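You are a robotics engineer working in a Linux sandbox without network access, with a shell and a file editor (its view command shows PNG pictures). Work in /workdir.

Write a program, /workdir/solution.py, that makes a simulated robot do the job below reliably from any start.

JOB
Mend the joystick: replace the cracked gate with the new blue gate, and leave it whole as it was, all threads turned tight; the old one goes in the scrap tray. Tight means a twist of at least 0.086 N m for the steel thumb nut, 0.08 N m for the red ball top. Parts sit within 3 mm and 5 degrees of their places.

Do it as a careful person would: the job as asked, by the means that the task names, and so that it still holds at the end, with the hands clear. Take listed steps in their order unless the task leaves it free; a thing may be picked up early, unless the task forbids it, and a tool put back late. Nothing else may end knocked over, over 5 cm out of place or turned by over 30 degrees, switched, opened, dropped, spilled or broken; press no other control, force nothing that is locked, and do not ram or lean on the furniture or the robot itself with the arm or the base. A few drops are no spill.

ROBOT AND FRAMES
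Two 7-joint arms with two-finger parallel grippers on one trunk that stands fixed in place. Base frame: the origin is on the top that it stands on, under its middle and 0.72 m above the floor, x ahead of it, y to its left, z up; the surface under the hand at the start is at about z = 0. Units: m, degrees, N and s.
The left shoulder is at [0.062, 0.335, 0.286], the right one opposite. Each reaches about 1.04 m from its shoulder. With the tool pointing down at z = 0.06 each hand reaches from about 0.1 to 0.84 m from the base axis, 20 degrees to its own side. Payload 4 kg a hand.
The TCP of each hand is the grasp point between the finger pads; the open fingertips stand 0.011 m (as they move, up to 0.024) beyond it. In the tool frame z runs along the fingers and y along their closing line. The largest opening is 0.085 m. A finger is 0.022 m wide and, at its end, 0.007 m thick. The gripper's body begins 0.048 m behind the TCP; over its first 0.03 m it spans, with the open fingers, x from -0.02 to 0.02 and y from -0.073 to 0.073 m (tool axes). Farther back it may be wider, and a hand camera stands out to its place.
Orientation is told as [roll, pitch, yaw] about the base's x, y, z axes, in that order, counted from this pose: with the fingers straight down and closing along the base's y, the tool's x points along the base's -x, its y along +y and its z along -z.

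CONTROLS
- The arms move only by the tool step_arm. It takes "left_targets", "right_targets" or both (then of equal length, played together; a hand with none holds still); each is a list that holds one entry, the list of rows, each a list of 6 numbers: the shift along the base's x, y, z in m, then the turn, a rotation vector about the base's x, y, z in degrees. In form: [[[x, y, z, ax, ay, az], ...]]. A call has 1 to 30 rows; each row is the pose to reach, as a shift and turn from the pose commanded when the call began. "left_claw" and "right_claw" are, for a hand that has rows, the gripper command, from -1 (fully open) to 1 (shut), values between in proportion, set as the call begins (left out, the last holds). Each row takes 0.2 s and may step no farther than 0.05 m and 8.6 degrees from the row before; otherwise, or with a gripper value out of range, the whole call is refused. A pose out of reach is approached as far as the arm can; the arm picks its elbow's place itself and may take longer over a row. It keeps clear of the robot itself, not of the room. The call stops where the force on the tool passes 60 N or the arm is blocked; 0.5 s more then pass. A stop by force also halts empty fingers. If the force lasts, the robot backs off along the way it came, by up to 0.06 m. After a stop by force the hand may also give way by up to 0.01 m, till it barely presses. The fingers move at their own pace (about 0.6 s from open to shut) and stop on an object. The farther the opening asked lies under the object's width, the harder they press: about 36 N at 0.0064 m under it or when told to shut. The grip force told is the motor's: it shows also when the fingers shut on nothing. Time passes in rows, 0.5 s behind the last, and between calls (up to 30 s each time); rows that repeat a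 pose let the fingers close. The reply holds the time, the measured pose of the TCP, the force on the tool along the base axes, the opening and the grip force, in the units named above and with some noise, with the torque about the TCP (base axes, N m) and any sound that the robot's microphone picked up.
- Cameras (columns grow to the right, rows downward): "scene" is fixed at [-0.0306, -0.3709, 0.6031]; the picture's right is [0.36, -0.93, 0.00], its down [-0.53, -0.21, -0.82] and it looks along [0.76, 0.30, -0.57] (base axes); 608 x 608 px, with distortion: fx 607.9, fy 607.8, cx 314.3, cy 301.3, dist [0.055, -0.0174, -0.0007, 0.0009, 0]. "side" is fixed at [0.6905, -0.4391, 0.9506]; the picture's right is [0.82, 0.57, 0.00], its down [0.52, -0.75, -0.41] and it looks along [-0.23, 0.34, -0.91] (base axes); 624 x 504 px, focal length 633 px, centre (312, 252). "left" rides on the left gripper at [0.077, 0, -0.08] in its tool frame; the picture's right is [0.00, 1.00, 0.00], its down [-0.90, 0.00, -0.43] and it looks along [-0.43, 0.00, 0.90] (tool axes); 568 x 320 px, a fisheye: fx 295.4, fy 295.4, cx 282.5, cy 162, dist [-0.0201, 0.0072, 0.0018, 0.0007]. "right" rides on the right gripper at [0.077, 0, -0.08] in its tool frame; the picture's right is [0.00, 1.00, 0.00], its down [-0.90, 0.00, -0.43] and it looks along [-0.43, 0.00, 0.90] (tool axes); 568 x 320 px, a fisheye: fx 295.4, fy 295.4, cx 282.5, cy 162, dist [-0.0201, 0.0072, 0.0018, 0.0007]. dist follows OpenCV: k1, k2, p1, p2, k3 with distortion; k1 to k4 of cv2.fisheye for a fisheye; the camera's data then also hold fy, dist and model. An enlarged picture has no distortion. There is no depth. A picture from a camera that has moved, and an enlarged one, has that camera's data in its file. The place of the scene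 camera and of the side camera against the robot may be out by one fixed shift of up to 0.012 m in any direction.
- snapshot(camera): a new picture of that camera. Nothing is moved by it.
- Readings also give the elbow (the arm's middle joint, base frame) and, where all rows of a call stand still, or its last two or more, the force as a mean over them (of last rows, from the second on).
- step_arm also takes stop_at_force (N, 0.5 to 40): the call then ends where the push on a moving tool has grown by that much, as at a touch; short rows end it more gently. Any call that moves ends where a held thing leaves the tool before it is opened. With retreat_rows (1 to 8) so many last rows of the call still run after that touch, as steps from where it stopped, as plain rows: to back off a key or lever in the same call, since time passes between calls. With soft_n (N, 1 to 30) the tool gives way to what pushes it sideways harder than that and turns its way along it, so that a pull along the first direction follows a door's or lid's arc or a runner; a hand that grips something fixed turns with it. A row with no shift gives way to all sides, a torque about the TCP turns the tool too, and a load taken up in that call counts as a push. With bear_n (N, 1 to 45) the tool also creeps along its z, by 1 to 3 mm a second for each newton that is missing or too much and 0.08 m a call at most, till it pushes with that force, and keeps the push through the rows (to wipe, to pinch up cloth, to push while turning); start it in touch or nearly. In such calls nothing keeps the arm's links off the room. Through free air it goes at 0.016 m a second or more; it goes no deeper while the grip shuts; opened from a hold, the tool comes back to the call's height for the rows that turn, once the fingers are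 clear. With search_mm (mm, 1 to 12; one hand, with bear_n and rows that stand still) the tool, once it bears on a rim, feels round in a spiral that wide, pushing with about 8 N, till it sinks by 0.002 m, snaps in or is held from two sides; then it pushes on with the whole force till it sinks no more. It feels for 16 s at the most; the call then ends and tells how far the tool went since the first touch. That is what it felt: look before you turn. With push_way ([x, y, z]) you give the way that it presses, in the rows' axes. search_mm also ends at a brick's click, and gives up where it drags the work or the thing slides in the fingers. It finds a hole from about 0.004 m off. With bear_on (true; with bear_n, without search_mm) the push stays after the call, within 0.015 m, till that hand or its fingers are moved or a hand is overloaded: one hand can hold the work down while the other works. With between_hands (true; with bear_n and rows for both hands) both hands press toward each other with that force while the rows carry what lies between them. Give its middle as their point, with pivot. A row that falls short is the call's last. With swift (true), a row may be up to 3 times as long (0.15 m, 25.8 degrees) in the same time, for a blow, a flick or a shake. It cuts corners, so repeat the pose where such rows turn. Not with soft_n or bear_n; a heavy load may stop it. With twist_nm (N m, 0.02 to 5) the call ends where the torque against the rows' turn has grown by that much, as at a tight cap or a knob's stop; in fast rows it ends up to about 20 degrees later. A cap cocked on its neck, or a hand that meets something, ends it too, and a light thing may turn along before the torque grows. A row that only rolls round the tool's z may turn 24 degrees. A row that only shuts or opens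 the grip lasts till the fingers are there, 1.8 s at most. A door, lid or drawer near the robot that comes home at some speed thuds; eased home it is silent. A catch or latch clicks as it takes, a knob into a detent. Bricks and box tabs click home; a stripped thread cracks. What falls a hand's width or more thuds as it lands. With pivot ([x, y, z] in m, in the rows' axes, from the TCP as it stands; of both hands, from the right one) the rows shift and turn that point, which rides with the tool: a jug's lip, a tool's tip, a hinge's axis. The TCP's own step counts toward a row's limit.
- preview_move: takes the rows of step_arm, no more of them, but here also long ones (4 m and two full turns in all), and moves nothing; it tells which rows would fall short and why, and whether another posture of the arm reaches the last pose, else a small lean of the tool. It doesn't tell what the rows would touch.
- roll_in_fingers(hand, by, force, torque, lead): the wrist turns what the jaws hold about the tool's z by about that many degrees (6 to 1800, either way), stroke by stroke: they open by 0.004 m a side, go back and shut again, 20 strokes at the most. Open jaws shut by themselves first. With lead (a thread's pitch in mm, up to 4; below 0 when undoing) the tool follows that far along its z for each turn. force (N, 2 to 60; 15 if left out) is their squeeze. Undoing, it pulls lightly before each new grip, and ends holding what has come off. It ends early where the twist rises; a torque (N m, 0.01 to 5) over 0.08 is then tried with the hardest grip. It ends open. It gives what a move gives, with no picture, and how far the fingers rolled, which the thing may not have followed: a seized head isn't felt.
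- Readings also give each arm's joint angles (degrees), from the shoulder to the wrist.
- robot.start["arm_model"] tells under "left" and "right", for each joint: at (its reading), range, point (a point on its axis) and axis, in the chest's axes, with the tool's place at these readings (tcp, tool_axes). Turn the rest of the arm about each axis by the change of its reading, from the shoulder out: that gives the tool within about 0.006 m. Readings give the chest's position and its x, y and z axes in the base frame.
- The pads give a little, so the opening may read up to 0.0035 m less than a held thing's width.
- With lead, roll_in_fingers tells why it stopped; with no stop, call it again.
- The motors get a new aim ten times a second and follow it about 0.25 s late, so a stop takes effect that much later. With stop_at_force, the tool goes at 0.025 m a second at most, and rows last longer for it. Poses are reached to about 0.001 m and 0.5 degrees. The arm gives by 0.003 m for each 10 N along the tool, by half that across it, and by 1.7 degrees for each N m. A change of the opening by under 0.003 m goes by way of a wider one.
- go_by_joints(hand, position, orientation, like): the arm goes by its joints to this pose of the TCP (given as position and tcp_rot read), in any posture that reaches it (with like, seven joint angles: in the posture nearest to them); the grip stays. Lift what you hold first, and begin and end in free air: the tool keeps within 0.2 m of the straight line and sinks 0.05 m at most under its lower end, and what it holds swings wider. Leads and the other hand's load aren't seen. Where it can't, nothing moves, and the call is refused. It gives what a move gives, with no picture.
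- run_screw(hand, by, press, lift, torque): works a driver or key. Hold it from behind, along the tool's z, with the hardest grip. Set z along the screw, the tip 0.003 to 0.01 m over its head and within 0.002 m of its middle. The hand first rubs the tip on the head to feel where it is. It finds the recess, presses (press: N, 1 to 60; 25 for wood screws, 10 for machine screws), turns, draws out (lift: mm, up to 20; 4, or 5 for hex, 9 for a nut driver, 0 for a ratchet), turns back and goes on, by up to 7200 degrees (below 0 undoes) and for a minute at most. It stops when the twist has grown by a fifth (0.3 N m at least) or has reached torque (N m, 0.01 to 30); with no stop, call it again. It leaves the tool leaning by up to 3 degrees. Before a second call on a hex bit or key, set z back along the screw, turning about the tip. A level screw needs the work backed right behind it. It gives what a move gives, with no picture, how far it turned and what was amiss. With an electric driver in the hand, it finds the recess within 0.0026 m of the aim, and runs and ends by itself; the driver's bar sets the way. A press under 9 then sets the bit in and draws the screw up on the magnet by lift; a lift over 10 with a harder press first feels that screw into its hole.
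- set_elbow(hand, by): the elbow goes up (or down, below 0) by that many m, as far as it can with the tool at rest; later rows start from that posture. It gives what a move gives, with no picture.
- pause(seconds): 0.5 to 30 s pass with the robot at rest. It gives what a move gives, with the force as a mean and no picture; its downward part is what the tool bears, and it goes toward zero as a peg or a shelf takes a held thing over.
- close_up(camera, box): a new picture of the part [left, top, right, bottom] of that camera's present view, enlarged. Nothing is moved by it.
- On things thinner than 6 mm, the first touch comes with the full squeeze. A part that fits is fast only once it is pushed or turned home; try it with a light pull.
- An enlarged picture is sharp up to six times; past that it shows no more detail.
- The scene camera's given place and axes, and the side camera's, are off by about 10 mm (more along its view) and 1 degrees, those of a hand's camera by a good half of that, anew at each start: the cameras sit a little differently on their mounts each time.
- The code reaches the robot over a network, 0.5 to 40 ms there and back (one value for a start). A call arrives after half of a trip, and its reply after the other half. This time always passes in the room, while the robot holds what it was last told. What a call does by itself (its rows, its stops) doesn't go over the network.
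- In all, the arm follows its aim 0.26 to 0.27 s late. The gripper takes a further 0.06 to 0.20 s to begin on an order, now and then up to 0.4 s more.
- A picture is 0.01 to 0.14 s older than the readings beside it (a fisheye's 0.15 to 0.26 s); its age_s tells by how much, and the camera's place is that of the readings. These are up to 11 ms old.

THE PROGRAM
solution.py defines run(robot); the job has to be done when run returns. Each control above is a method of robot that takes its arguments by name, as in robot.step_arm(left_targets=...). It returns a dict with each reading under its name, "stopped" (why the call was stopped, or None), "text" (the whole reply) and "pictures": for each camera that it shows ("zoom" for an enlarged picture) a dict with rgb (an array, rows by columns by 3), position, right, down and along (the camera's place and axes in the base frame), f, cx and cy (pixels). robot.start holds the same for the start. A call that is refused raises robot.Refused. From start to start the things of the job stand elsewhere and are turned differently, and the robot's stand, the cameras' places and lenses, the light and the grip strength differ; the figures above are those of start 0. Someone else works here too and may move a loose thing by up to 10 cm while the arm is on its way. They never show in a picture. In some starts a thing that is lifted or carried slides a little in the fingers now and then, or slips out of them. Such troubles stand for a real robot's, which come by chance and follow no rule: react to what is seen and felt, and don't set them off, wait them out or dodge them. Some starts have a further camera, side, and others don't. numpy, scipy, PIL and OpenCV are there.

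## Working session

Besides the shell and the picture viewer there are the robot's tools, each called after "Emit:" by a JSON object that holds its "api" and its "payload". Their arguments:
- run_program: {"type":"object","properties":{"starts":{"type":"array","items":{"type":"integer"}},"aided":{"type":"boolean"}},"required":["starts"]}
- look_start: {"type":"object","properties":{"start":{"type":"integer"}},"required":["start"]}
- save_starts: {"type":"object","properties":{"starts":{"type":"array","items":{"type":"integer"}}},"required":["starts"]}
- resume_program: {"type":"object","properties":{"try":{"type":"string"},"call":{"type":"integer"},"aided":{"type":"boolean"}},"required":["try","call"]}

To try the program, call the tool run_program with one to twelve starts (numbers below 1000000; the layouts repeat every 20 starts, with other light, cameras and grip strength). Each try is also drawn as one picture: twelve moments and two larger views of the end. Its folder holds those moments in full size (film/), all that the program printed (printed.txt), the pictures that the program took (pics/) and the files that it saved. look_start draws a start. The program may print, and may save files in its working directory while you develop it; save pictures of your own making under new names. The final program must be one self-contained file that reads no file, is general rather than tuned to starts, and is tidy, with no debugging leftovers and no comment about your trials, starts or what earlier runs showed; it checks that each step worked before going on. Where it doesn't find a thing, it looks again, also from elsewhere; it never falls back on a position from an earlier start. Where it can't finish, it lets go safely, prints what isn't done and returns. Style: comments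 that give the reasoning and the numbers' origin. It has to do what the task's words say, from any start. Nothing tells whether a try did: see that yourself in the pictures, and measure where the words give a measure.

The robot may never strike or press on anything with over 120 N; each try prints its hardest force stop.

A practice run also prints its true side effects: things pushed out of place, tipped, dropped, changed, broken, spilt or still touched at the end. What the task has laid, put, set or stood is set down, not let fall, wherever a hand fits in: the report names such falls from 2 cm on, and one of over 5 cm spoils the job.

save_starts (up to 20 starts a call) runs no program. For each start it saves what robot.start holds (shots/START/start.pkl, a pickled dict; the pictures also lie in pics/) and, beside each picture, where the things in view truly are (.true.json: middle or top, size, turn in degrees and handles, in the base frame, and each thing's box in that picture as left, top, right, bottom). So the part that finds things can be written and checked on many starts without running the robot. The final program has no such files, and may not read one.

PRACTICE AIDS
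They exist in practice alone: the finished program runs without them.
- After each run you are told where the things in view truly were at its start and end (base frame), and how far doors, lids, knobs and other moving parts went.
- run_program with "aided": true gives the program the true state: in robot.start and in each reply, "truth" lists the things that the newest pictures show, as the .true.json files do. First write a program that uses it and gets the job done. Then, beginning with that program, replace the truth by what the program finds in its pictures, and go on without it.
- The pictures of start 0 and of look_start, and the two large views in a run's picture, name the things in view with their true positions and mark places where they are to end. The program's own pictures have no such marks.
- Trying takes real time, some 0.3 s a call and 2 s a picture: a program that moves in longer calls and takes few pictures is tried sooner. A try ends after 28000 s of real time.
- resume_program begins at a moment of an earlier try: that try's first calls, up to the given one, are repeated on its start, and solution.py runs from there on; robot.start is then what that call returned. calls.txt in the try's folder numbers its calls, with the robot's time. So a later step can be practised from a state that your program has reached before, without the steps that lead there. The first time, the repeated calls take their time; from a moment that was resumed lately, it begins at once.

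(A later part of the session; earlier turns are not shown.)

```bash
cd /workdir && cat dev/things.py
```

```text
# --------------------------------------------------------------------------- loose things

def circle(radius):
    return RING[:, :2] * radius


def oblong(width, length, corner=0.002):
    """Points along a rectangle's sides, short of its rounded corners."""
    corners = np.array([[-1, -1], [1, -1], [1, 1], [-1, 1]]) * [width / 2, length / 2]
    return np.concatenate([np.linspace(a + unit(b - a) * corner, b - unit(b - a) * corner, 24)
                           for a, b in zip(corners, np.roll(corners, -1, axis=0))])


def apart(xy, middle, size):
    """How far points are from a rectangle, or from a disc if it is as wide as long; below 0 within."""
    x, y = abs(xy[0] - middle[0]), abs(xy[1] - middle[1])
    if size[0] == size[1]:
        return np.hypot(x, y) - size[0] / 2
    return np.maximum(x - size[0] / 2, y - size[1] / 2)


def at_height(outline, z):
    return np.insert(outline, 2, z, axis=1)


def directions(count):
    """So many unit vectors, spread evenly by the golden angle."""
    z, turn = np.linspace(1, -1, count), np.arange(count) * np.pi * (3 - np.sqrt(5))
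    return np.column_stack([np.sqrt(1 - z * z) * np.cos(turn), np.sqrt(1 - z * z) * np.sin(turn), z])


def standing_along(axis):
    """The least turn that points a thing's own z this way."""
    return Rot.from_rotvec(unit(np.cross(up(1), axis) + [1e-9, 0, 0]) * np.arccos(np.clip(axis[2], -1, 1)))


class Thing:
    """A box, or a cylinder if it is as wide as long. Its origin is the middle of its underside.

    Each edge is (outline, low, high, side): a wall between two heights, facing out (1) or into
    a hole (-1). A thing with a tint is seen by that colour, and must show it. It counts as found
    where the share `needs` of its edges is seen; the rest may be hidden, or lost in shadow."""

    slack = 0.0015  # how far its edges may lie off their outlines

    def __init__(self, name, size, edges=(), tint=None, needs=0.55):
        self.name, self.size, self.edges = name, np.array(size), edges
        self.tint, self.needs = tint, needs
        self.round = bool(size[0] == size[1])
        self.at, self.yaw, self.rot = None, 0.0, attitude(0)

    def lay(self, at, yaw, rot=None):
        self.at, self.yaw, self.rot = np.array(at, float), yaw, attitude(yaw) if rot is None else rot
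        return self

    def nearest_yaw(self, yaw):
        """Pictures don't tell a plate's ends apart, or how a round thing is turned."""
        return self.yaw + (0 if self.round else wrap(yaw - self.yaw, 180))

    @property
    def pose(self):
        return np.array([*self.at[:2], self.yaw])

    @property
    def upright(self):
        return self.rot.apply(up(1))[2] > np.cos(np.radians(15 if self.round else 5))

    def distance(self, points):
        return apart(local(self.pose, points), (0, 0), self.size)

    def curves(self, view, at, rot):
        """Where its edges show: of a wall that faces the camera the foot, else the top."""
        eye, curves = rot.inv().apply(view.eye - at)[:2], []
        for outline, low, high, side in self.edges:
            facing = side * np.sum((eye - outline) * outward(outline), axis=1) > 0
            curves.append(view.project(at + rot.apply(at_height(outline, np.where(facing, low, high)))))
        return curves

    def fit(self, view, posed, guesses, spread, reach):
        """Fit its edges, from the guess that lies best on the picture's; posed(x) gives its place
        and turn for the parameters x. Returns these and the share of the edges that agree."""
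        images = [view.rgb if self.tint is None else side * self.tint(view.rgb)
                  for *_, side in self.edges]
        scale = view.pixels_per_metre(posed(guesses[0])[0])

        def draw(x):
            return list(zip(images, self.curves(view, *posed(x))))

        def support(x):
            steep = np.concatenate([edge_offsets(*curve, 1)[2] for curve in draw(x)]).clip(0)
            return np.mean(steep / (steep + 4))

        reaches = [max(reach * scale * share, 1.5) for share in (1, 0.7, 0.4, 0.2)]
        return fit_outline(draw, max(guesses, key=support), spread, reaches, max(0.7, scale * self.slack))

    def has_its_colour(self, view, at, rot):
        if self.tint is None:
            return True
        rings = [at_height(share * self.edges[0][0], self.size[2] / 2) for share in (0.85, 0.96)]
        tints = self.tint(view.sample(np.array([at + rot.apply(ring) for ring in rings])))
        return np.median(tints, axis=1).max() > 35  # the board's wood has up to 30

    def candidates(self, view, around, half, z, count):
        """Level poses at a height where the directions of the picture's edges best match its own."""
        cell = float(np.clip(self.size[1] / 60, 0.001, 0.004))
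        points = grid(around, half, z + self.edges[0][2], cell)
        image = view.sample(points)
        field = edge_field(image if self.tint is None else self.tint(image)[..., None])
        outlines = [edge[0] for edge in self.edges if edge[2] == self.edges[0][2]]
        marks = np.concatenate(outlines) @ [1, 1j] / cell
        normals = np.concatenate([outward(outline) for outline in outlines]) @ [1, 1j]
        radius = int(np.abs(marks).max()) + 2
        turns, scores = [0] if self.round else np.arange(-90, 90, 2.0), []
        for turn in turns:
            spin = np.exp(1j * np.radians(turn))
            stamp = np.zeros((2 * radius + 1,) * 2, complex)
            spots = np.round(marks * spin) + radius * (1 + 1j)
            np.add.at(stamp, (spots.imag.astype(int), spots.real.astype(int)), (normals * spin) ** 2)
            scores.append(sum(cv2.filter2D(part(field).astype(np.float32), -1, part(stamp),
                                           borderType=cv2.BORDER_CONSTANT)
                              for part in (np.real, np.imag)) / len(marks))
        best, turn_at = np.max(scores, axis=0), np.argmax(scores, axis=0)
        peaks = np.argwhere((best == maximum_filter(best, 9)) & (best > 0.15))
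        peaks = sorted(map(tuple, peaks), key=lambda peak: -best[peak])[:count]
        return [(points[peak], turns[turn_at[peak]]) for peak in peaks]

    def search(self, view, around, half, levels, floor):
        """Where it may stand upright in this picture, the likeliest first: (share, place, yaw) each.

        It is sought at each of the levels; floor(point) tells how high it would really rest."""
        def posed(x):
            return x[:3], attitude(x[3]) * Rot.from_rotvec([*x[4:], 0], degrees=True)

        found, reach = [], float(np.clip(self.size[1] / 25, 0.0015, 0.006))
        for level in levels:
            for point, yaw in self.candidates(view, around, half, level, 5):
                z, sight = floor(point), point - view.eye
                guess = np.array([*(point + sight * (z - level) / sight[2])[:2], z, yaw, 0, 0])
                x, share = self.fit(view, posed, [guess], [reach, reach, 2e-5, 3, 0.01, 0.01], reach)
                if share < self.needs and not self.round:
                    # It may lie a little aslant, across a rail or the board's edge.
                    x, share = self.fit(view, posed, [guess], [reach, reach, 0.002, 3, 2, 2], reach)
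                    share -= 0.05
                if self.has_its_colour(view, x[:3], attitude(x[3])):
                    found.append((share, x[:3], x[3]))
        return sorted(found, key=lambda sighting: -sighting[0])


class Part(Thing):
    """A part of the stack. Its solid is a list of (width, length, low, high); the fingers hold the
    first of these, with their tips `hold` over the part's underside: as deep as what it rests on
    allows. Its seat is in the case's frame, and its entry is the height of the tip that it must
    go over."""

    slack = 0.0004

    def __init__(self, name, solid, edges, seat, entry, hold, pitch=0.0, **looks):
        super().__init__(name, np.max(solid, axis=0)[[0, 1, 3]], edges, **looks)
        self.solid, self.seat, self.entry = solid, np.array(seat), entry
        self.width, self.hold, self.pitch = solid[0][0], hold, pitch
        self.middle = up(self.size[2] / 2)
        self.on_stack = True
        self.astray = False  # it may have got away, and lie anyhow
        self.failed_grips = []  # the hand's poses at which it was not got hold of

    @property
    def drop_height(self):
        """How high its underside is when it has slid on as far as it goes without turning."""
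        return self.seat[2] + THREAD_TURNS * self.pitch

    @property
    def finger_room(self):
        """Its floor space with the open fingers round it, up to the case's height."""
        return np.array([self.width + 0.044, max(self.size[1], 0.04)])

    def lay_as_seen(self, _views, at, rot, floor):
        """Note a pose from the pictures. If it is nearly level on its floor, it is exactly so."""
        yaw = self.nearest_yaw(angles_of(rot)[0])
        if self.lay(at, yaw, rot).upright:
            middle = at + rot.apply(self.middle) - self.middle
            self.lay([*middle[:2], floor if abs(middle[2] - floor) < 0.003 else middle[2]], yaw)

    def grip_from_above(self, yaw, lean=0.0):
        """The usual grip, where it stands upright: tcp, angles, its tilt in the hand, and width."""
        angles = yaw, lean, 0.0
        return tcp_for_tips(self.at + up(self.hold), angles, self.width), angles, lean, self.width

    def outline(self, width, length):
        return circle(width / 2)[::2] if self.round else oblong(width, length)[1::3]

    def shape(self):
        """Points all over it, in its own frame."""
        return np.concatenate([at_height(share * self.outline(width, length), z)
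                               for width, length, *heights in self.solid
                               for z in heights for share in (0.35, 0.7, 1)])

    def attitudes(self):
        """The ways it may lie, near enough to each other for its edges to match to 2 mm."""
        if self.round:
            return [standing_along(axis) for axis in directions(240)]
        slants = [(0, 0), *((0, a) for a in (-55, -35, -15, 15, 35, 55)), *((a, 0) for a in (-60, -40, -20, 20, 40, 60))]
        return [attitude(yaw, *slant) for yaw in range(0, 180, 4) for slant in slants]

    def showing_edges(self, sight):
        """The edges that show from a direction: points (from its middle), ways, and their say."""
        across = unit(np.cross(sight, up(1)))
        rings = [(outline[::3], z) for outline, *_, side in self.edges if side < 0
                 for z in (0, self.size[2])]
        flanks, stripes = [], []
        for width, length, low, high in self.solid:
            # A knurl stands 0.5 mm out from the faces, and shows as a band of stripes from the side.
            knurled = bool(self.pitch and low > 0)
            rings += [(self.outline(width - 0.001 * knurled, length), z) for z in (low, high)]
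            if self.round:
                flanks += [side * width / 2 * across + up(z) for side in (-1, 1)
                           for z in np.arange(low + 0.001, high, 0.0015)]
            if knurled and abs(sight[2]) < 0.75:
                stripes += [attitude(turn).apply(width / 2 * np.cross(up(1), across)) + up(z)
                            for turn in range(-54, 55, 12) for z in np.linspace(low, high, 7)[1::2]]
        points = np.vstack([at_height(*ring) for ring in rings] + flanks + stripes)
        ways = np.vstack([np.cross(at_height(outward(ring), 0), up(1)) for ring, _ in rings]
                         + [up(1)] * len(flanks + stripes))
        says = np.where(np.arange(len(points)) < len(points) - len(stripes), 1, 2.5)
        # An edge is hidden where its line of sight enters the solid, and useless if seen end on.
        x, y, z = np.moveaxis(points[:, None] + np.outer(np.arange(0.001, 0.03, 0.001), sight), 2, 0)
        shows = np.linalg.norm(np.cross(ways, sight), axis=1) > 0.4
        for width, length, low, high in self.solid:
            within = apart((x, y), (0, 0), (width, length)) < -0.0002
            shows &= ~(within & (z > low + 2e-5) & (z < high - 2e-5)).any(axis=1)
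        return points[shows] - self.middle, ways[shows], says[shows]


class Ball(Part):
    """A sphere with a flat, 3 mm deep, round its bore. Its outline is the same in any attitude."""

    slack = 0.0008  # its glossy rim mirrors what is round it

    def __init__(self):
        solid = [(0.035, 0.035, 0.013, 0.016), (0.03, 0.03, 0.0055, 0.0235), (0.0196, 0.0196, 0, 0.032)]
        super().__init__("ball top", solid, [(circle(BALL_RADIUS), 0.0145, 0.0145, 1)], (0, 0, 0.083),
                         SHAFT_TOP_Z, 0.0047, pitch=0.001, tint=redness)
        self.middle = up(0.0145)

    def curves(self, view, at, rot):
        return [view.project(view.ball_outline(at + rot.apply(self.middle), BALL_RADIUS - 0.0003))]

    def attitudes(self):
        return [attitude(0)]

    def showing_edges(self, sight):
        ring = standing_along(sight).apply(RING)
        return ring * BALL_RADIUS, np.cross(ring, sight), 1

    def bore(self, views, centre):
        """The direction in which its bore shows, as a dark spot 6 mm wide; or None."""
        ways = directions(1500)
        rings = np.array([standing_along(way).apply(RING[::6]) for way in ways])
        darkness, seen = np.zeros((2, len(ways)))
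        for view in views:
            inner, outer = (view.sample(centre + self.middle[2] * ways[:, None] + radius * rings)[..., 0]
                            for radius in (0.0015, 0.0048))
            facing = ways @ unit(view.eye - centre) > 0.4
            darkness += facing * (1 - inner.max(axis=1) / (np.percentile(outer, 25, axis=1) + 1))
            seen += facing
        darkness /= np.maximum(seen, 1)
        log("BORE", round(darkness.max(), 2), np.round(ways[darkness.argmax()], 2))  #DEV
        return ways[darkness.argmax()] if darkness.max() > 0.2 else None

    def lay_as_seen(self, views, at, rot, floor):
        """It is upright if it sits low, on its flat: its centre then shows 16 mm over the floor, else
        18. With its bore hidden, it is taken to lie as it was set down, or else on its side:
        standing it up from there turns it, and may bring the bore to light."""
        centre = at + rot.apply(self.middle)
        bore = up(-1) if centre[2] < floor + 0.017 else self.bore(views, centre)
        if bore is None:
            bore = attitude(self.yaw + 60).apply([1, 0, 0]) if self.upright else self.rot.apply(up(-1))
        rot = standing_along(-bore)
        super().lay_as_seen(views, centre - rot.apply(self.middle), rot, floor)


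def plate(name, size, hole, seat_z, hold, tint=None):
    # The bevel takes 0.2 mm off each side. Only in the clear plate do the stud holes show well.
    edges = [(oblong(size[0] - 0.0004, size[1] - 0.0004), 0, size[2], 1), (circle(hole), 0, size[2], -1)]
    if tint is None:
        edges += [(circle(0.0033)[::2] + stud, 0, size[2], -1) for stud in STUDS]
    return Part(name, [(*size[:2], 0, size[2])], edges, (0, 0, seat_z), STUD_TOP_Z, hold, tint=tint)


def gate(name, tint):
    return plate(name, (0.054, 0.1, 0.01), 0.0105, WELL_Z, 0.0018, tint)


def gate_cover():
    return plate("gate cover", (0.058, 0.106, 0.006), 0.0097, 0.047, 0.001)


def thumb_nut(name, stud):
    solid = [(0.0197, 0.0197, 0.003, 0.012), (0.013, 0.013, 0, 0.003)]
    edges = [(circle(0.00925), 0.012, 0.012, 1), (circle(BORE_RADIUS), 0.012, 0.012, -1)]
    return Part(name, solid, edges, (*stud, 0.053), STUD_TOP_Z, 0.0026, pitch=0.0008, needs=0.8)


def dust_sleeve():
    solid = [(0.0152, 0.0152, 0.003, 0.028), (0.032, 0.032, 0, 0.003)]
    edges = [(circle(0.0075), 0.028, 0.028, 1), (circle(0.005), 0.028, 0.028, -1),
             (circle(0.016), 0, 0.002, 1)]
    return Part("dust sleeve", solid, edges, (0, 0, 0.053), SHAFT_TOP_Z, 0.0105)


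def scrap_tray():
    return Thing("scrap tray", (0.1, 0.14, 0.025), [(oblong(0.098, 0.137, 0.01), 0.005, 0.025, 1)],
                 tint=redness, needs=0.7)


def repair_board():
    return Thing("board", (0.6, 0.3, BOARD_Z), [(oblong(0.6, 0.3, 0.01), 0, BOARD_Z, 1)], needs=0.68)
```

```bash
cd /workdir && cat dev/bench.py
```

```text
# --------------------------------------------------------------------------- what stands where

# The middle and the half sizes of the part of the table that the right hand can work on.
WORK_AREA = np.array([0.62, -0.17]), (0.4, 0.28)

# In the board's frame: two pairs of rails lie across its far end, and the leaflet leans back
# from a line beyond its left edge.
RAILS, RAIL_SIZE = [(0.215, y) for y in (0.09, 0.03, -0.04, -0.1)], (0.07, 0.008)
LEAFLET_Y, LEAFLET_SLOPE, LEAFLET_Z = 0.18, 2.74, 0.265


class Bench:
    """What is known of the things on the table, and where there is room between them."""

    def __init__(self):
        self.case = None  # its pose
        self.board, self.tray = repair_board(), scrap_tray()
        self.ball, self.sleeve, self.cover = Ball(), dust_sleeve(), gate_cover()
        self.nuts = [thumb_nut("first thumb nut", STUDS[0]), thumb_nut("second thumb nut", STUDS[1])]
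        self.old_gate, self.new_gate = gate("cracked gate", yellowness), gate("blue gate", blueness)
        self.new_gate.on_stack = False
        self.parts = [self.ball, self.sleeve, *self.nuts, self.cover, self.old_gate, self.new_gate]
        self.taken_spots = []  # places where something unknown was felt

    def set_case(self, pose):
        self.case = pose
        for part in self.parts:
            if part.on_stack:
                part.lay(place(pose, part.seat), pose[2])

    def housing(self):
        """The case's outline: 270 by 160 mm, with the shaft 68 mm behind its middle."""
        return Thing("case", (0.27, 0.16, CASE_Z)).lay(place(self.case, [0.068, 0, 0]), self.case[2])

    def relief(self, points, margin, without):
        """The height of what stands at these points, but for one part; all is wider by a margin."""
        on_board, on_case = local(self.board.pose, points), local(self.case, points)
        case, well = self.housing().distance(points), apart(on_case, (0, 0), (0.11, 0.124))
        prisms = [(self.board.distance(points), BOARD_Z),
                  (case, WELL_Z), (np.maximum(case, -well), CASE_Z),
                  (apart(on_case, (0, 0), (0.01, 0.01)), SHAFT_TOP_Z),
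                  *((apart(on_board, rail, RAIL_SIZE), RAIL_Z) for rail in RAILS),
                  *((apart(on_case, button, (0.032, 0.032)), BUTTON_Z + 0.001) for button in BUTTONS),
                  *((apart(on_case, stud, (0.008, 0.008)), STUD_TOP_Z) for stud in STUDS)]
        if self.tray.at is not None:
            tray, z = self.tray.distance(points), self.tray.at[2]
            prisms += [(tray, z + TRAY_WALL), (np.maximum(tray, -TRAY_WALL - tray), z + self.tray.size[2])]
        for part in self.parts:
            if part is not without and part.at is not None:
                on_part = local(part.pose, points)
                prisms += [(apart(on_part, (0, 0), piece), part.at[2] + piece[3]) for piece in part.solid]
        leaflet = np.clip((on_board[1] + margin - LEAFLET_Y) * LEAFLET_SLOPE, 0, LEAFLET_Z)
        return np.max([leaflet, *(top * (distance < margin) for distance, top in prisms)], axis=0)

    def clearance(self, points, margin, without):
        return np.min(points[..., 2] - self.relief(points, margin, without))

    def floor(self, thing, point):
        """How high a thing rests if its middle is at this point."""
        if not isinstance(thing, Part):
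            return BOARD_Z * (thing is self.tray and self.board.distance(point) < 0)
        if np.linalg.norm((point - place(self.case, thing.seat))[:2]) < 0.006:
            return thing.drop_height
        x, y = local(self.board.pose, point)
        spans_rails = not thing.round and abs(x - RAILS[0][0]) < 0.04 and abs(y) < 0.1
        return max(float(self.relief(point, 0, thing)), RAIL_Z * spans_rails)

    def could_be(self, thing, at):
        """Not so for the leaflet's pictures of it, or for a nut where its twin is known to be."""
        twins = [nut for nut in self.nuts if thing in self.nuts and nut is not thing]
        return (all(np.linalg.norm((at - twin.at)[:2]) > 0.012 for twin in twins)
                and (thing is self.board or local(self.board.pose, at)[1] < LEAFLET_Y + 0.02))

    def could_hold(self, part, levels):
        """Which points, on planes one over the other, could be the middle of a part at rest."""
        radius = np.linalg.norm(part.shape() - part.middle, axis=1).max()
        low, high = (self.relief(levels[0], margin, part) for margin in (-0.003, radius))
        return (low < levels[..., 2]) & (levels[..., 2] < high + min(radius, 0.03) + 0.003)

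    def could_lie(self, part, at, rot):
        """A part lies neither within other things nor in the air, and not where three grips missed it."""
        points = at + rot.apply(part.shape())
        misses = sum(np.linalg.norm((tcp - at)[:2]) < 0.02 for tcp, _ in part.failed_grips)
        return (self.could_be(part, at) and misses < 3 and self.clearance(points, -0.005, part) > -0.003
                and self.clearance(points, 0.005, part) < 0.005)

    def is_seated(self, part):
        x, y = local(self.case, part.at) - part.seat[:2]
        return (part.upright and np.hypot(x, y) < 0.004 and part.at[2] < part.drop_height + 0.004
                and (part.round or abs(wrap(part.yaw - self.case[2], 180)) < 5))

    def is_scrapped(self, part):
        """The gate is 54 mm wide, so with its middle 25 mm within the tray it is within the walls."""
        return (part is self.old_gate and part.upright and self.tray.distance(part.at) < -0.025
                and part.at[2] < self.tray.at[2] + TRAY_WALL + 0.006)

    # ----------------------------------------------------------------------- room for the hand

    def hand_fits(self, part, tcp, angles, width, margin=0.001):
        """Whether the hand can come down to this pose, with nothing but the part in its way."""
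        return can_come_down_on(tcp, angles) and self.clearance(
            tcp + attitude(*angles).apply(hand_shape(width)), margin, part) > -0.001

    def grip_fits(self, part, tcp, angles, width, margin=0.001):
        """The same with the fingers on the part and 4 mm off it, and the wrist short of its ends."""
        return abs(wrap(angles[0] - outward_yaw(tcp))) < 160 and all(
            self.hand_fits(part, tcp, angles, opening, margin) for opening in (width + 0.008, width))

    def is_open(self, part, tcp, angles, _tilt, width):
        """Whether there is room for a grip, and it hasn't failed before."""
        return self.grip_fits(part, tcp, angles, width) and not any(
            np.linalg.norm(tcp - tcp_then) < 0.005 and (rot_then.inv() * attitude(*angles)).magnitude() < 0.35
            for tcp_then, rot_then in part.failed_grips)

    def usual_grips(self, part):
        """The open grips on an upright part, the best first. Beyond its upright reach the hand
        leans outwards, and then by enough to keep its body off the case."""
        ways = []
        for turn in range(0, 360 * bool(part.upright), 30 if part.round else 180):
            grips = (part.grip_from_above(part.yaw + turn - 90, lean) for lean in (0, *range(25, 51)))
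            grip = next((grip for grip in grips if can_come_down_on(*grip[:2])), None)
            if grip and self.is_open(part, *grip):
                room = min(self.room(part, part.at[None], part.yaw + turn)[0], 0.01)
                ways.append((room - 0.001 * grip[2] - 1e-5 * abs(wrap(turn)), grip))
        return [grip for _, grip in sorted(ways, key=lambda way: -way[0])]

    def open_pinch(self, part):
        return next((grip for grip in pinches(part, self.case[2]) if self.is_open(part, *grip)), None)

    def viewpoints(self, point):
        """The hand's poses for a close look at a point, from different sides where it reaches."""
        stances = [(outward_yaw(point) + turn, lean, 0) for turn, lean in
                   ((90, 0), (-90, 0), (0, 20), (0, 0), (40, 40), (-40, 40), (0, 40), (0, 60))]
        poses = [(tcp_for_view(point, angles), angles) for angles in stances]
        return [pose for pose in poses if self.hand_fits(None, *pose, FULL_OPENING, 0.005)]

    def room(self, part, spots, yaw, more=()):
        """For each spot, the gap that the hand keeps from all else when it holds the part there."""
        others = [self.housing(), self.tray, *self.taken_spots, *more]
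        others += [other for other in self.parts
                   if other is not part and not other.on_stack and not other.astray]
        across, along = part.finger_room / 2
        outline = np.mgrid[-across:across:11j, -along:along:11j, 0:1].reshape(3, -1).T
        points = spots[:, None] + attitude(yaw).apply(outline)
        gaps = [other.distance(points).min(axis=1) for other in others
                if other.at[2] + other.size[2] > spots[0, 2] + 0.002]
        # The camera hangs as low as the shaft's top, and must keep off that and off the leaflet.
        camera = spots + attitude(yaw).apply([0, CAMERA_AT[0], 0])
        gaps += [np.linalg.norm(camera[:, :2] - self.case[:2], axis=1) - 0.03,
                 LEAFLET_Y - local(self.board.pose, camera)[1]]
        return np.min(gaps, axis=0)

    def free_spots(self, part, more=()):
        """Level, free places (spot, yaw) for a part, the best first. The board's far end is left
        alone, since the hand swings there to fetch the blue gate."""
        plan = grid((-0.1, 0), (0.2, 0.15), BOARD_Z, 0.005).reshape(-1, 3)
        spots, options = place(self.board.pose, plan), []
        ways = np.linspace(place(self.case, part.seat), spots, 20)
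        # What slips over the tray is hard to get out again.
        cost = (0.01 * np.linalg.norm(ways[-1] - ways[0], axis=1)
                + 0.008 * (self.tray.distance(ways).min(axis=0) < part.size[0] / 2 + 0.01))
        for turn in (0, 180, 90, 270):
            yaw, size = self.board.yaw + turn, part.size[1::-1] if turn % 180 else part.size[:2]
            # A plate is best off in line with the studs, even if a quarter of it juts over the edge.
            in_line = (abs(local(self.case, spots)[0]) < 0.015) * (not part.round and turn % 180 == 0)
            margin = (self.board.size[:2] / 2 - np.outer(0.5 - in_line / 4, size) - abs(plan[:, :2])).min(axis=1)
            gap = np.minimum(self.room(part, spots, yaw, more), margin + (0 if part.round else 0.01))
            # Gaps over 12 mm are all as good; then short ways and little turning decide.
            score = np.minimum(gap, 0.012) - cost + 0.008 * in_line - 0.001 * (turn > 0)
            usable = (gap > 0.002) & (margin > 0) & within_reach(spots + up(TRAVEL_Z), [0])
            options += [(score[i], spots[i], yaw) for i in np.flatnonzero(usable)]
        if part in (self.old_gate, self.new_gate):
            # On a full board a gate can wait on the cover, which is not needed before it.
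            options.append((-1, self.cover.at + up(self.cover.size[2]), self.cover.yaw))
        lift = up(part.hold + tip_length(part.width))
        return ((spot, yaw) for _, spot, yaw in sorted(options, key=lambda option: -option[0])
                if self.grip_fits(part, spot + lift, [yaw - 90], part.width, 0.003))

    def way_out(self, part):
        """The shortest slide after which a part lies flat with room for the fingers, or None."""
        points, yaw = part.at + part.rot.apply(part.shape()), part.yaw
        flat = attitude(yaw).apply(part.shape())
        for length, turn in itertools.product(np.arange(0.01, 0.125, 0.01), range(0, 360, 30)):
            shift = attitude(yaw + turn).apply([length, 0, 0])
            at = part.at + shift
            at[2] = self.relief(at, 0, part)
            if (self.clearance(points + np.linspace(0, 1, 8)[:, None, None] * shift, -0.002, part) > -0.003
                    and self.clearance(at + flat, 0.002, part) > -0.001 and self.board.distance(at) < -0.01
                    and any(self.hand_fits(part, at + up(part.hold + tip_length(part.width)), [yaw + side],
                                           part.width + 0.008, 0.004) for side in (-90, 90))):
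                return shift
        return None
```

```bash
cd /workdir && sed -n 1,360p dev/job.py
```

```text
# --------------------------------------------------------------------------- the job

# The camera's place in the case's frame, its yaw against the case and its lean. Opposite yaws
# part the mount's shift from the case's place, and different leans and heights part its turn.
CALIBRATION_VIEWS = [((0.06, 0.06, 0.35), -90, 0), ((0.05, 0, 0.26), -250, 20),
                     ((0.07, -0.04, 0.235), -270, 0), ((0.17, 0, 0.27), -180, 0),
                     ((0.04, 0.11, 0.22), -90, -15), ((0, 0.077, 0.24), -90, 0)]

# One reading of the twist has 0.025 N m of noise, so the mean of the three highest is used. From
# 0.15 on, that is beyond what noise adds to the 0.086 asked for; the goal leaves more to spare.
TWIST_PROOF, TWIST_GOAL = 0.15, 0.22


class Job(Bench):
    def __init__(self, robot):
        super().__init__()
        self.robot, self.arm = robot, Arm(robot, "right")
        self.mount, self.carry_gap = np.zeros(6), CARRY_GAP
        # What is held, and how: its origin in the hand's frame, its tilt and its skew.
        self.held, self.grasp = None, None
        self.doubts = []

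    # ----------------------------------------------------------------------- getting about

    def rise(self):
        """Straight up to travel height; False if the hand or its load is held back."""
        arm = self.arm
        if arm.aim[2] > TRAVEL_Z - 0.01:
            return True
        # A part may be guided until it has left the shaft; the bare fingers are free after 2 cm.
        free = max(arm.aim[2] + 0.02, SHAFT_TOP_Z + 0.03 if self.held else 0)
        return arm.feel_to([*arm.aim[:2], min(free, TRAVEL_Z)], 6) and arm.move([*arm.aim[:2], TRAVEL_Z])

    def travel(self, to, angles, width=None):
        """At travel height or above, to the place over this one."""
        if not self.rise():
            raise Unfinished("the hand is held back")
        pose = [*to[:2], max(to[2], TRAVEL_Z)], (wrist_yaw(angles[0], to), *angles[1:])
        with suppress(OutOfReach):
            self.arm.move(*pose, width)
            if not self.arm.is_twisted():
                return
        # A move by the joints may dip and swing wide, so it begins high up.
        with suppress(OutOfReach):
            self.arm.move(HOME)
        self.arm.go_home()
        self.arm.move(*pose, width)

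    def place_camera(self, eye, *angles):
        self.travel(eye - tool_axes(attitude(*angles)) @ CAMERA_AT, angles)

    # ----------------------------------------------------------------------- looking

    def look(self, box=None):
        """A picture is up to 0.26 s older than the pose that goes with it, so the hand rests first."""
        self.arm.wait()
        if self.arm.aim[2] > TRAVEL_Z - 0.01:
            self.arm.note_landing()
        if box is None:
            reply = self.robot.snapshot(camera="right")
        else:
            reply = self.robot.close_up(camera="right", box=box)
        keep(self, reply, box)  #DEV
        return View(reply["pictures"]["right" if box is None else "zoom"], self.mount)

    def close_views(self, point, count):
        for pose in self.viewpoints(point)[:count]:
            with suppress(OutOfReach):  # a picture from nearby does as well
                self.travel(*pose)
            yield self.look(MIDDLE)

    def surveys(self):
        """Pictures of the whole work area from several places, the first from high over its middle."""
        for eye in [(0.6, -0.12, 0.48), (0.5, -0.22, 0.34), (0.7, -0.22, 0.34), (0.58, -0.05, 0.34)]:
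            self.place_camera(np.array(eye), *HOME_ANGLES)
            yield self.look()

    def calibrate(self):
        """Find the case and the camera's true mount together, from views round the buttons. The
        mount is given to 6 mm or so, and the studs need less than one."""
        self.arm.go_home()
        for overview in self.surveys():
            pose = spot_case(overview, *WORK_AREA)
            if pose is None:
                continue
            views = [overview]
            for eye, yaw, lean in CALIBRATION_VIEWS:
                self.place_camera(place(pose, eye), pose[2] + yaw, lean)
                views.append(self.look())
            middle = place(pose, BUTTONS.mean(axis=0))[:2]
            rough = [(view, spot_case(view, middle, (0.09, 0.09))) for view in views]
            sightings = [(view, see_buttons(view, guess, 0.005)) for view, guess in rough
                         if guess is not None]
            sightings = [(view, pairs) for view, pairs in sightings if len(pairs) >= 3]
            if len(sightings) < 5:
                continue
            pose, mount, _ = adjust(sightings, pose, self.mount, True)
            sightings = [(view, see_buttons(view, pose, 0.001) + see_stack(view, pose))
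                         for view, _ in sightings]
            if min(len(pairs) for _, pairs in sightings) < 3:
                continue
            pose, mount, miss = adjust(sightings, pose, mount, True)
            log("CAL", pose, mount, miss, [len(p) for _, p in sightings])  #DEV
            # Marks are found to 0.2 pixels; views that disagree by more saw the case move.
            if miss < 0.4:
                self.mount = mount
                return self.set_case(pose)
        raise Unfinished("the joystick was not found")

    def check_case(self, part):
        """Go over a part's seat and measure the case anew: it stands loose, and may have moved."""
        pose, search = self.case, self.surveys()
        for _ in range(6):
            if self.held:
                self.travel(*self.hand_pose(place(pose, part.seat), pose[2]))
            else:
                self.travel(place(pose, part.seat), (pose[2] - 90, 0), part.width + 0.01)
            view = self.look()
            pairs = see_buttons(view, pose, 0.004)
            if len(pairs) >= 5:
                exact, _, miss = adjust([(view, pairs)], pose, self.mount, False)
                log("CASE", np.round(exact * [1000, 1000, 1], 2), len(pairs), round(miss, 2))  #DEV
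                if miss < 0.5:
                    return self.set_case(exact)
            rough = spot_case(view, pose[:2], (0.28, 0.2))
            if rough is None or np.linalg.norm(rough[:2] - pose[:2]) < 0.002:
                rough = spot_case(next(search, view), *WORK_AREA)
            pose = pose if rough is None else rough
        raise Unfinished("the case was not found again")

    def case_has_stayed(self):
        """From low down, too few buttons show to measure the case, but enough to tell a shift."""
        view = self.look()
        marks = [(place(self.case, button), pixel) for button, pixel in see_buttons(view, self.case, 0.003)]
        misses = [np.linalg.norm(view.project(at) - pixel) / view.pixels_per_metre(at) for at, pixel in marks]
        log("STAYED", np.round(np.array(misses) * 1000, 2))  #DEV
        return len(misses) >= 3 and np.median(misses) < 0.0007

    def sightings(self, thing, view, around, half, levels):
        found = thing.search(view, around[:2], half, levels, lambda point: self.floor(thing, point))
        log("SEARCH", thing.name, [(round(s, 2), np.round(a * 1000, 1).tolist(), round(float(y), 1)) for s, a, y in found[:3]])  #DEV
        return [(share, at, yaw) for share, at, yaw in found if self.could_be(thing, at)]

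    def inspect(self, thing, point):
        """Look closely round a point; True if the thing stands there, and its place is then noted."""
        for _ in range(2):
            found = [sighting for view in self.close_views(point, 1)
                     for sighting in self.sightings(thing, view, point, (0.1, 0.1), [self.floor(thing, point)])]
            if not found or found[0][0] < 0.7 * thing.needs:
                return False
            share, at, yaw = found[0]
            if share >= thing.needs and np.linalg.norm((at - point)[:2]) < 0.03:
                thing.lay(at, thing.nearest_yaw(yaw))
                return True
            point = at
        return False

    def likenesses(self, thing, view):
        found = self.sightings(thing, view, *WORK_AREA, (0.01, CASE_Z))
        return [at for share, at, _ in found[:3] if share > 0.6 * thing.needs]

    def locate(self, thing):
        """Find it upright: where it was last, else closely at each likely place on the table."""
        return (thing.at is not None and self.inspect(thing, thing.at)) or any(
            self.inspect(thing, at) for view in self.surveys() for at in self.likenesses(thing, view))

    def inspect_fallen(self, part, point):
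        """Look round a point from three sides; True if the part lies there, in whatever way."""
        for _ in range(2):
            views = list(self.close_views(np.array([*point[:2], 0.04]), 3))
            poses = fallen_poses(part, views, point, partial(self.could_hold, part)) if len(views) > 1 else []
            log("FALLEN", part.name, np.round(point * 1000), *(f"| {a:.2f} {np.round((p + r.apply(part.middle)) * 1000, 1)} t{np.degrees(np.arccos(r.apply(up(1))[2])):.0f} {self.could_lie(part, p, r):d}" for a, p, r in poses[:5]))  #DEV
            agreement, at, rot = next((pose for pose in poses if self.could_lie(part, *pose[1:])),
                                      (0, point, None))
            # In the middle of the pictures, a nut on its side agrees by 0.5 and all else by more.
            # Chance gives up to 0.55, so the less is believed the further from where it was lost.
            needs = 0.43 + min(np.linalg.norm((at - part.at)[:2]), 0.13)
            if agreement > needs and np.linalg.norm((at - point)[:2]) < 0.035:
                part.lay_as_seen(views, at, rot, self.floor(part, at))
                return True
            if agreement < needs - 0.1 or np.linalg.norm((at - point)[:2]) < 0.02:
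                return False
            point = at
        return False

    def locate_fallen(self, part):
        """Find it however it lies: where it was last, then wherever on the table the like of it
        shows, then all round its last place."""
        if self.inspect_fallen(part, part.at):
            return
        likely = self.likenesses(part, next(self.surveys()))
        if not any(self.inspect_fallen(part, at) for at in [*likely, *part.at + 0.1 * RING[::6]]):
            part.failed_grips.clear()
            raise Unfinished(f"the {part.name} was not found")

    def take_stock(self):
        """Find everything before anything is taken apart."""
        for view in self.surveys():
            found = self.sightings(self.board, view, self.case, (0.45, 0.32), [0.0])
            if found and found[0][0] >= self.board.needs:
                self.board.lay(*found[0][1:])
                break
        else:
            raise Unfinished("the board was not found")
        for thing in (self.tray, self.new_gate):
            found = self.sightings(thing, view, *WORK_AREA, [0.01])
            if found and found[0][0] >= thing.needs:
                thing.lay(*found[0][1:])
            elif not self.locate(thing):
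                raise Unfinished(f"the {thing.name} was not found")

    # ----------------------------------------------------------------------- what is held

    def held_pose(self, grasp):
        return self.arm.position + self.arm.rot.apply(grasp[:3]), self.arm.rot * turn_in_hand(*grasp[3:])

    @property
    def held_at(self):
        return self.held_pose(self.grasp)[0]

    def measure_grasp(self, resting=False):
        """See how the part sits in the fingers; False if it isn't seen as it should be.

        One picture can't tell a shift along the fingers from one across them. While the part
        still rests, its height is known and the picture gives the other; later, gravity can only
        have drawn it down, or a push up."""
        view = self.look(FINGERS)
        if resting:
            way, shifts = attitude(self.arm.yaw).apply([1, 0, 0]), np.arange(-4, 4.1, 0.5)
            spread = [0.001, 0.0005, 2e-5, 0.1, 0.2]
        else:
            way, shifts = up(1), np.arange(-9, 7.1, 0.5)
            spread = [0.0001, 0.0002, 0.001, 0.3, 0.1]
        nudge = np.array([*self.arm.rot.inv().apply(way), 0, 0]) / 1000
        grasp, share = self.held.fit(view, self.held_pose, [self.grasp + s * nudge for s in shifts],
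                                     spread, 0.001)
        log("GRASP", self.held.name, resting, np.round(self.grasp * [1e3, 1e3, 1e3, 1, 1], 2), np.round((grasp - self.grasp) * [1e3, 1e3, 1e3, 1, 1], 2), round(share, 2))  #DEV
        # The fingers hide up to a third of the outline.
        if share >= 0.8 * self.held.needs:
            self.grasp = grasp
            return True
        return False

    def level_attitude(self, yaw):
        """The hand's angles that hold the part as level as it can, and turned like this."""
        tilt, skew = np.clip(self.grasp[3], *LEAN_RANGE), self.grasp[4]
        if self.held.round:
            return yaw - 90, tilt if abs(tilt) > 4 else 0.0, 0.0
        return yaw - 90 - skew, tilt, 0.0

    def burden(self, angles):
        """Points all over the hand and its load, counted from the TCP."""
        load = self.grasp[:3] + turn_in_hand(*self.grasp[3:]).apply(self.held.shape())
        return attitude(*angles).apply(np.vstack([hand_shape(self.arm.load), load]))

    def hand_pose(self, spot, yaw):
        """The hand's pose at which its load, or else its own lowest point, stands on a spot."""
        angles = self.level_attitude(yaw)
        middle = self.grasp[:3] + turn_in_hand(*self.grasp[3:]).apply(self.held.middle)
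        tcp = spot - attitude(*angles).apply(middle)
        return np.array([*tcp[:2], spot[2] - self.burden(angles)[:, 2].min()]), angles

    def low_path(self, stops):
        """Poses (place and three angles) from stop to stop, each low over what is in the way there."""
        path = [stops[0]]
        for stop in stops[1:]:
            # From pose to pose, 12 mm or 7 degrees, no point near the table skips the 8 mm margins.
            change = stop - path[-1]
            steps = max(np.linalg.norm(change[:2]) / 0.012, np.abs(change[3:]).sum() / 7)
            path += list(np.linspace(path[-1], stop, int(steps) + 2)[1:])
        path = np.array(path)
        heights = [-self.clearance(self.burden(pose[3:]) + [*pose[:2], 0], 0.008, self.held) for pose in path]
        path[:, 2] = np.minimum(maximum_filter(heights, 3) + self.carry_gap, TRAVEL_Z)
        return path

    def route(self, begin, end):
        """A plate goes end first if it can, and turns only at the ends of its way. Should it slip, it
        then comes to lie as a ramp with both long sides free, and not on edge against a wall."""
        way = (end - begin)[:2] @ [1, 1j]
        if not self.held.round and abs(end[4]) < 5 and abs(way) > 0.03:
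            yaws = [wrist_yaw(np.angle(way, deg=True) + turn, end) for turn in (0, 180)]
            for yaw in sorted(yaws, key=lambda yaw: abs(yaw - (begin[3] + end[3] + outward_yaw(end)) / 3)):
                path = self.low_path([begin, *(np.array([*stop[:3], yaw, *end[4:]]) for stop in (begin, end)), end])
                if path[:, 2].max() < TRAVEL_Z and abs(yaw - outward_yaw(end)) < 150:
                    return path
        return self.low_path([begin, end])

    def carry(self, tcp, angles):
        """Lift the load and take it over a place: slowly, and low over whatever is on the way."""
        arm = self.arm
        path = self.route(np.array([*arm.aim, arm.yaw, *arm.tilts]),
                          np.array([*tcp, wrist_yaw(angles[0], tcp), *angles[1:]]))
        if not arm.feel_to([*arm.aim[:2], max(path[0, 2], arm.aim[2] + 0.001)], 6):
            raise Unfinished(f"the {self.held.name} does not come free")
        if not arm.move(path[-1, :3], path[-1, 3:], via=path[1:-1], stop_at_force=8):
            self.carry_gap += 0.008
            raise Unfinished(f"the {self.held.name} met something on its way")
        arm.note_landing()

    def clasp(self, part, width):
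        """Shut the fingers, and check by their opening that the part is between them. A round one
        that lies aslant may turn as they close, onto its narrowest width."""
        arm = self.arm
        arm.fingers(0)
        least = min(width, part.width, part.size[2]) if part.round and not part.upright else width
        if not least - 0.003 < arm.opening < width + 0.0015:
            raise Unfinished(f"the fingers did not close on the {part.name}")
        self.held, arm.load = part, width if arm.opening > width - 0.003 else arm.opening
        part.astray, part.failed_grips = True, []

    def grip(self, part, tcp, angles, tilt, width):
        """Come down with 5 mm of room at each finger, at last along the fingers, and hold the part."""
        arm, before = self.arm, tcp + attitude(*angles).apply(up(0.015))
        part.failed_grips.append((tcp, attitude(*angles)))
        self.travel(before, angles, width + 0.01)
        if arm.feel_to(before) and arm.feel_to(tcp):
            arm.note_landing()
            if arm.position[2] - tcp[2] > 0.0008:
                arm.feel_to(arm.aim + up(0.002))
                arm.feel_to(tcp)
        elif arm.position[2] - tcp[2] > 0.002:
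            raise Unfinished(f"the fingers met something over the {part.name}")
        else:
            arm.move(arm.aim + up(0.0015))  # the tips swing down as they shut
        self.clasp(part, width)
        middle = arm.rot.inv().apply(part.at + part.rot.apply(part.middle) - arm.position) * [1, 0, 1]
        self.grasp = np.array([*(middle - turn_in_hand(tilt, 0).apply(part.middle)), tilt, 0])

    def release(self):
        """Open by 4 mm a side, which still leaves the fingers room in the tray."""
        part, self.held = self.held, None
        if part:
            at, rot = self.held_pose(self.grasp)
            part.lay(at, self.arm.yaw + 90, rot)
        self.arm.fingers(min(self.arm.opening + 0.009, FULL_OPENING))

    # ----------------------------------------------------------------------- laying things down

    def set_down(self, spot, yaw):
        """Lower the part until it touches, and let go. It may hang some millimetres low in the
        fingers; a touch that comes earlier than that is on something else."""
        part, (tcp, angles) = self.held, self.hand_pose(spot, yaw)
        self.carry(tcp, angles)
        if not self.arm.feel_to(tcp + up(0.009)) or self.arm.feel_to(tcp - up(0.009), force=3, step=0.002):
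            if self.tray.distance(spot) > 0:
                self.taken_spots.append(Thing("unknown", (*part.finger_room, 0.05)).lay(spot, yaw))
            raise Unfinished(f"the {part.name} did not touch down where it should")
        log("PUT", part.name, np.round(self.held_at * 1000, 1))  #DEV
        self.release()
        # A round part that was turned over on the way may not have come to stand upright.
        part.at[2], part.astray = spot[2], part.round and angles[1] != 0

    def put_aside(self, part):
        kept = []
        if self.cover.on_stack:
            # The cover comes last and needs the most room, so its place is kept free.
            kept = [Thing("kept", (*self.cover.finger_room, 0.01)).lay(*spot)
                    for spot in itertools.islice(self.free_spots(self.cover), 1)]
        for spot, yaw in self.free_spots(part, kept):
            if self.grip_fits(part, *self.hand_pose(spot, yaw), self.arm.load, 0.002):
```

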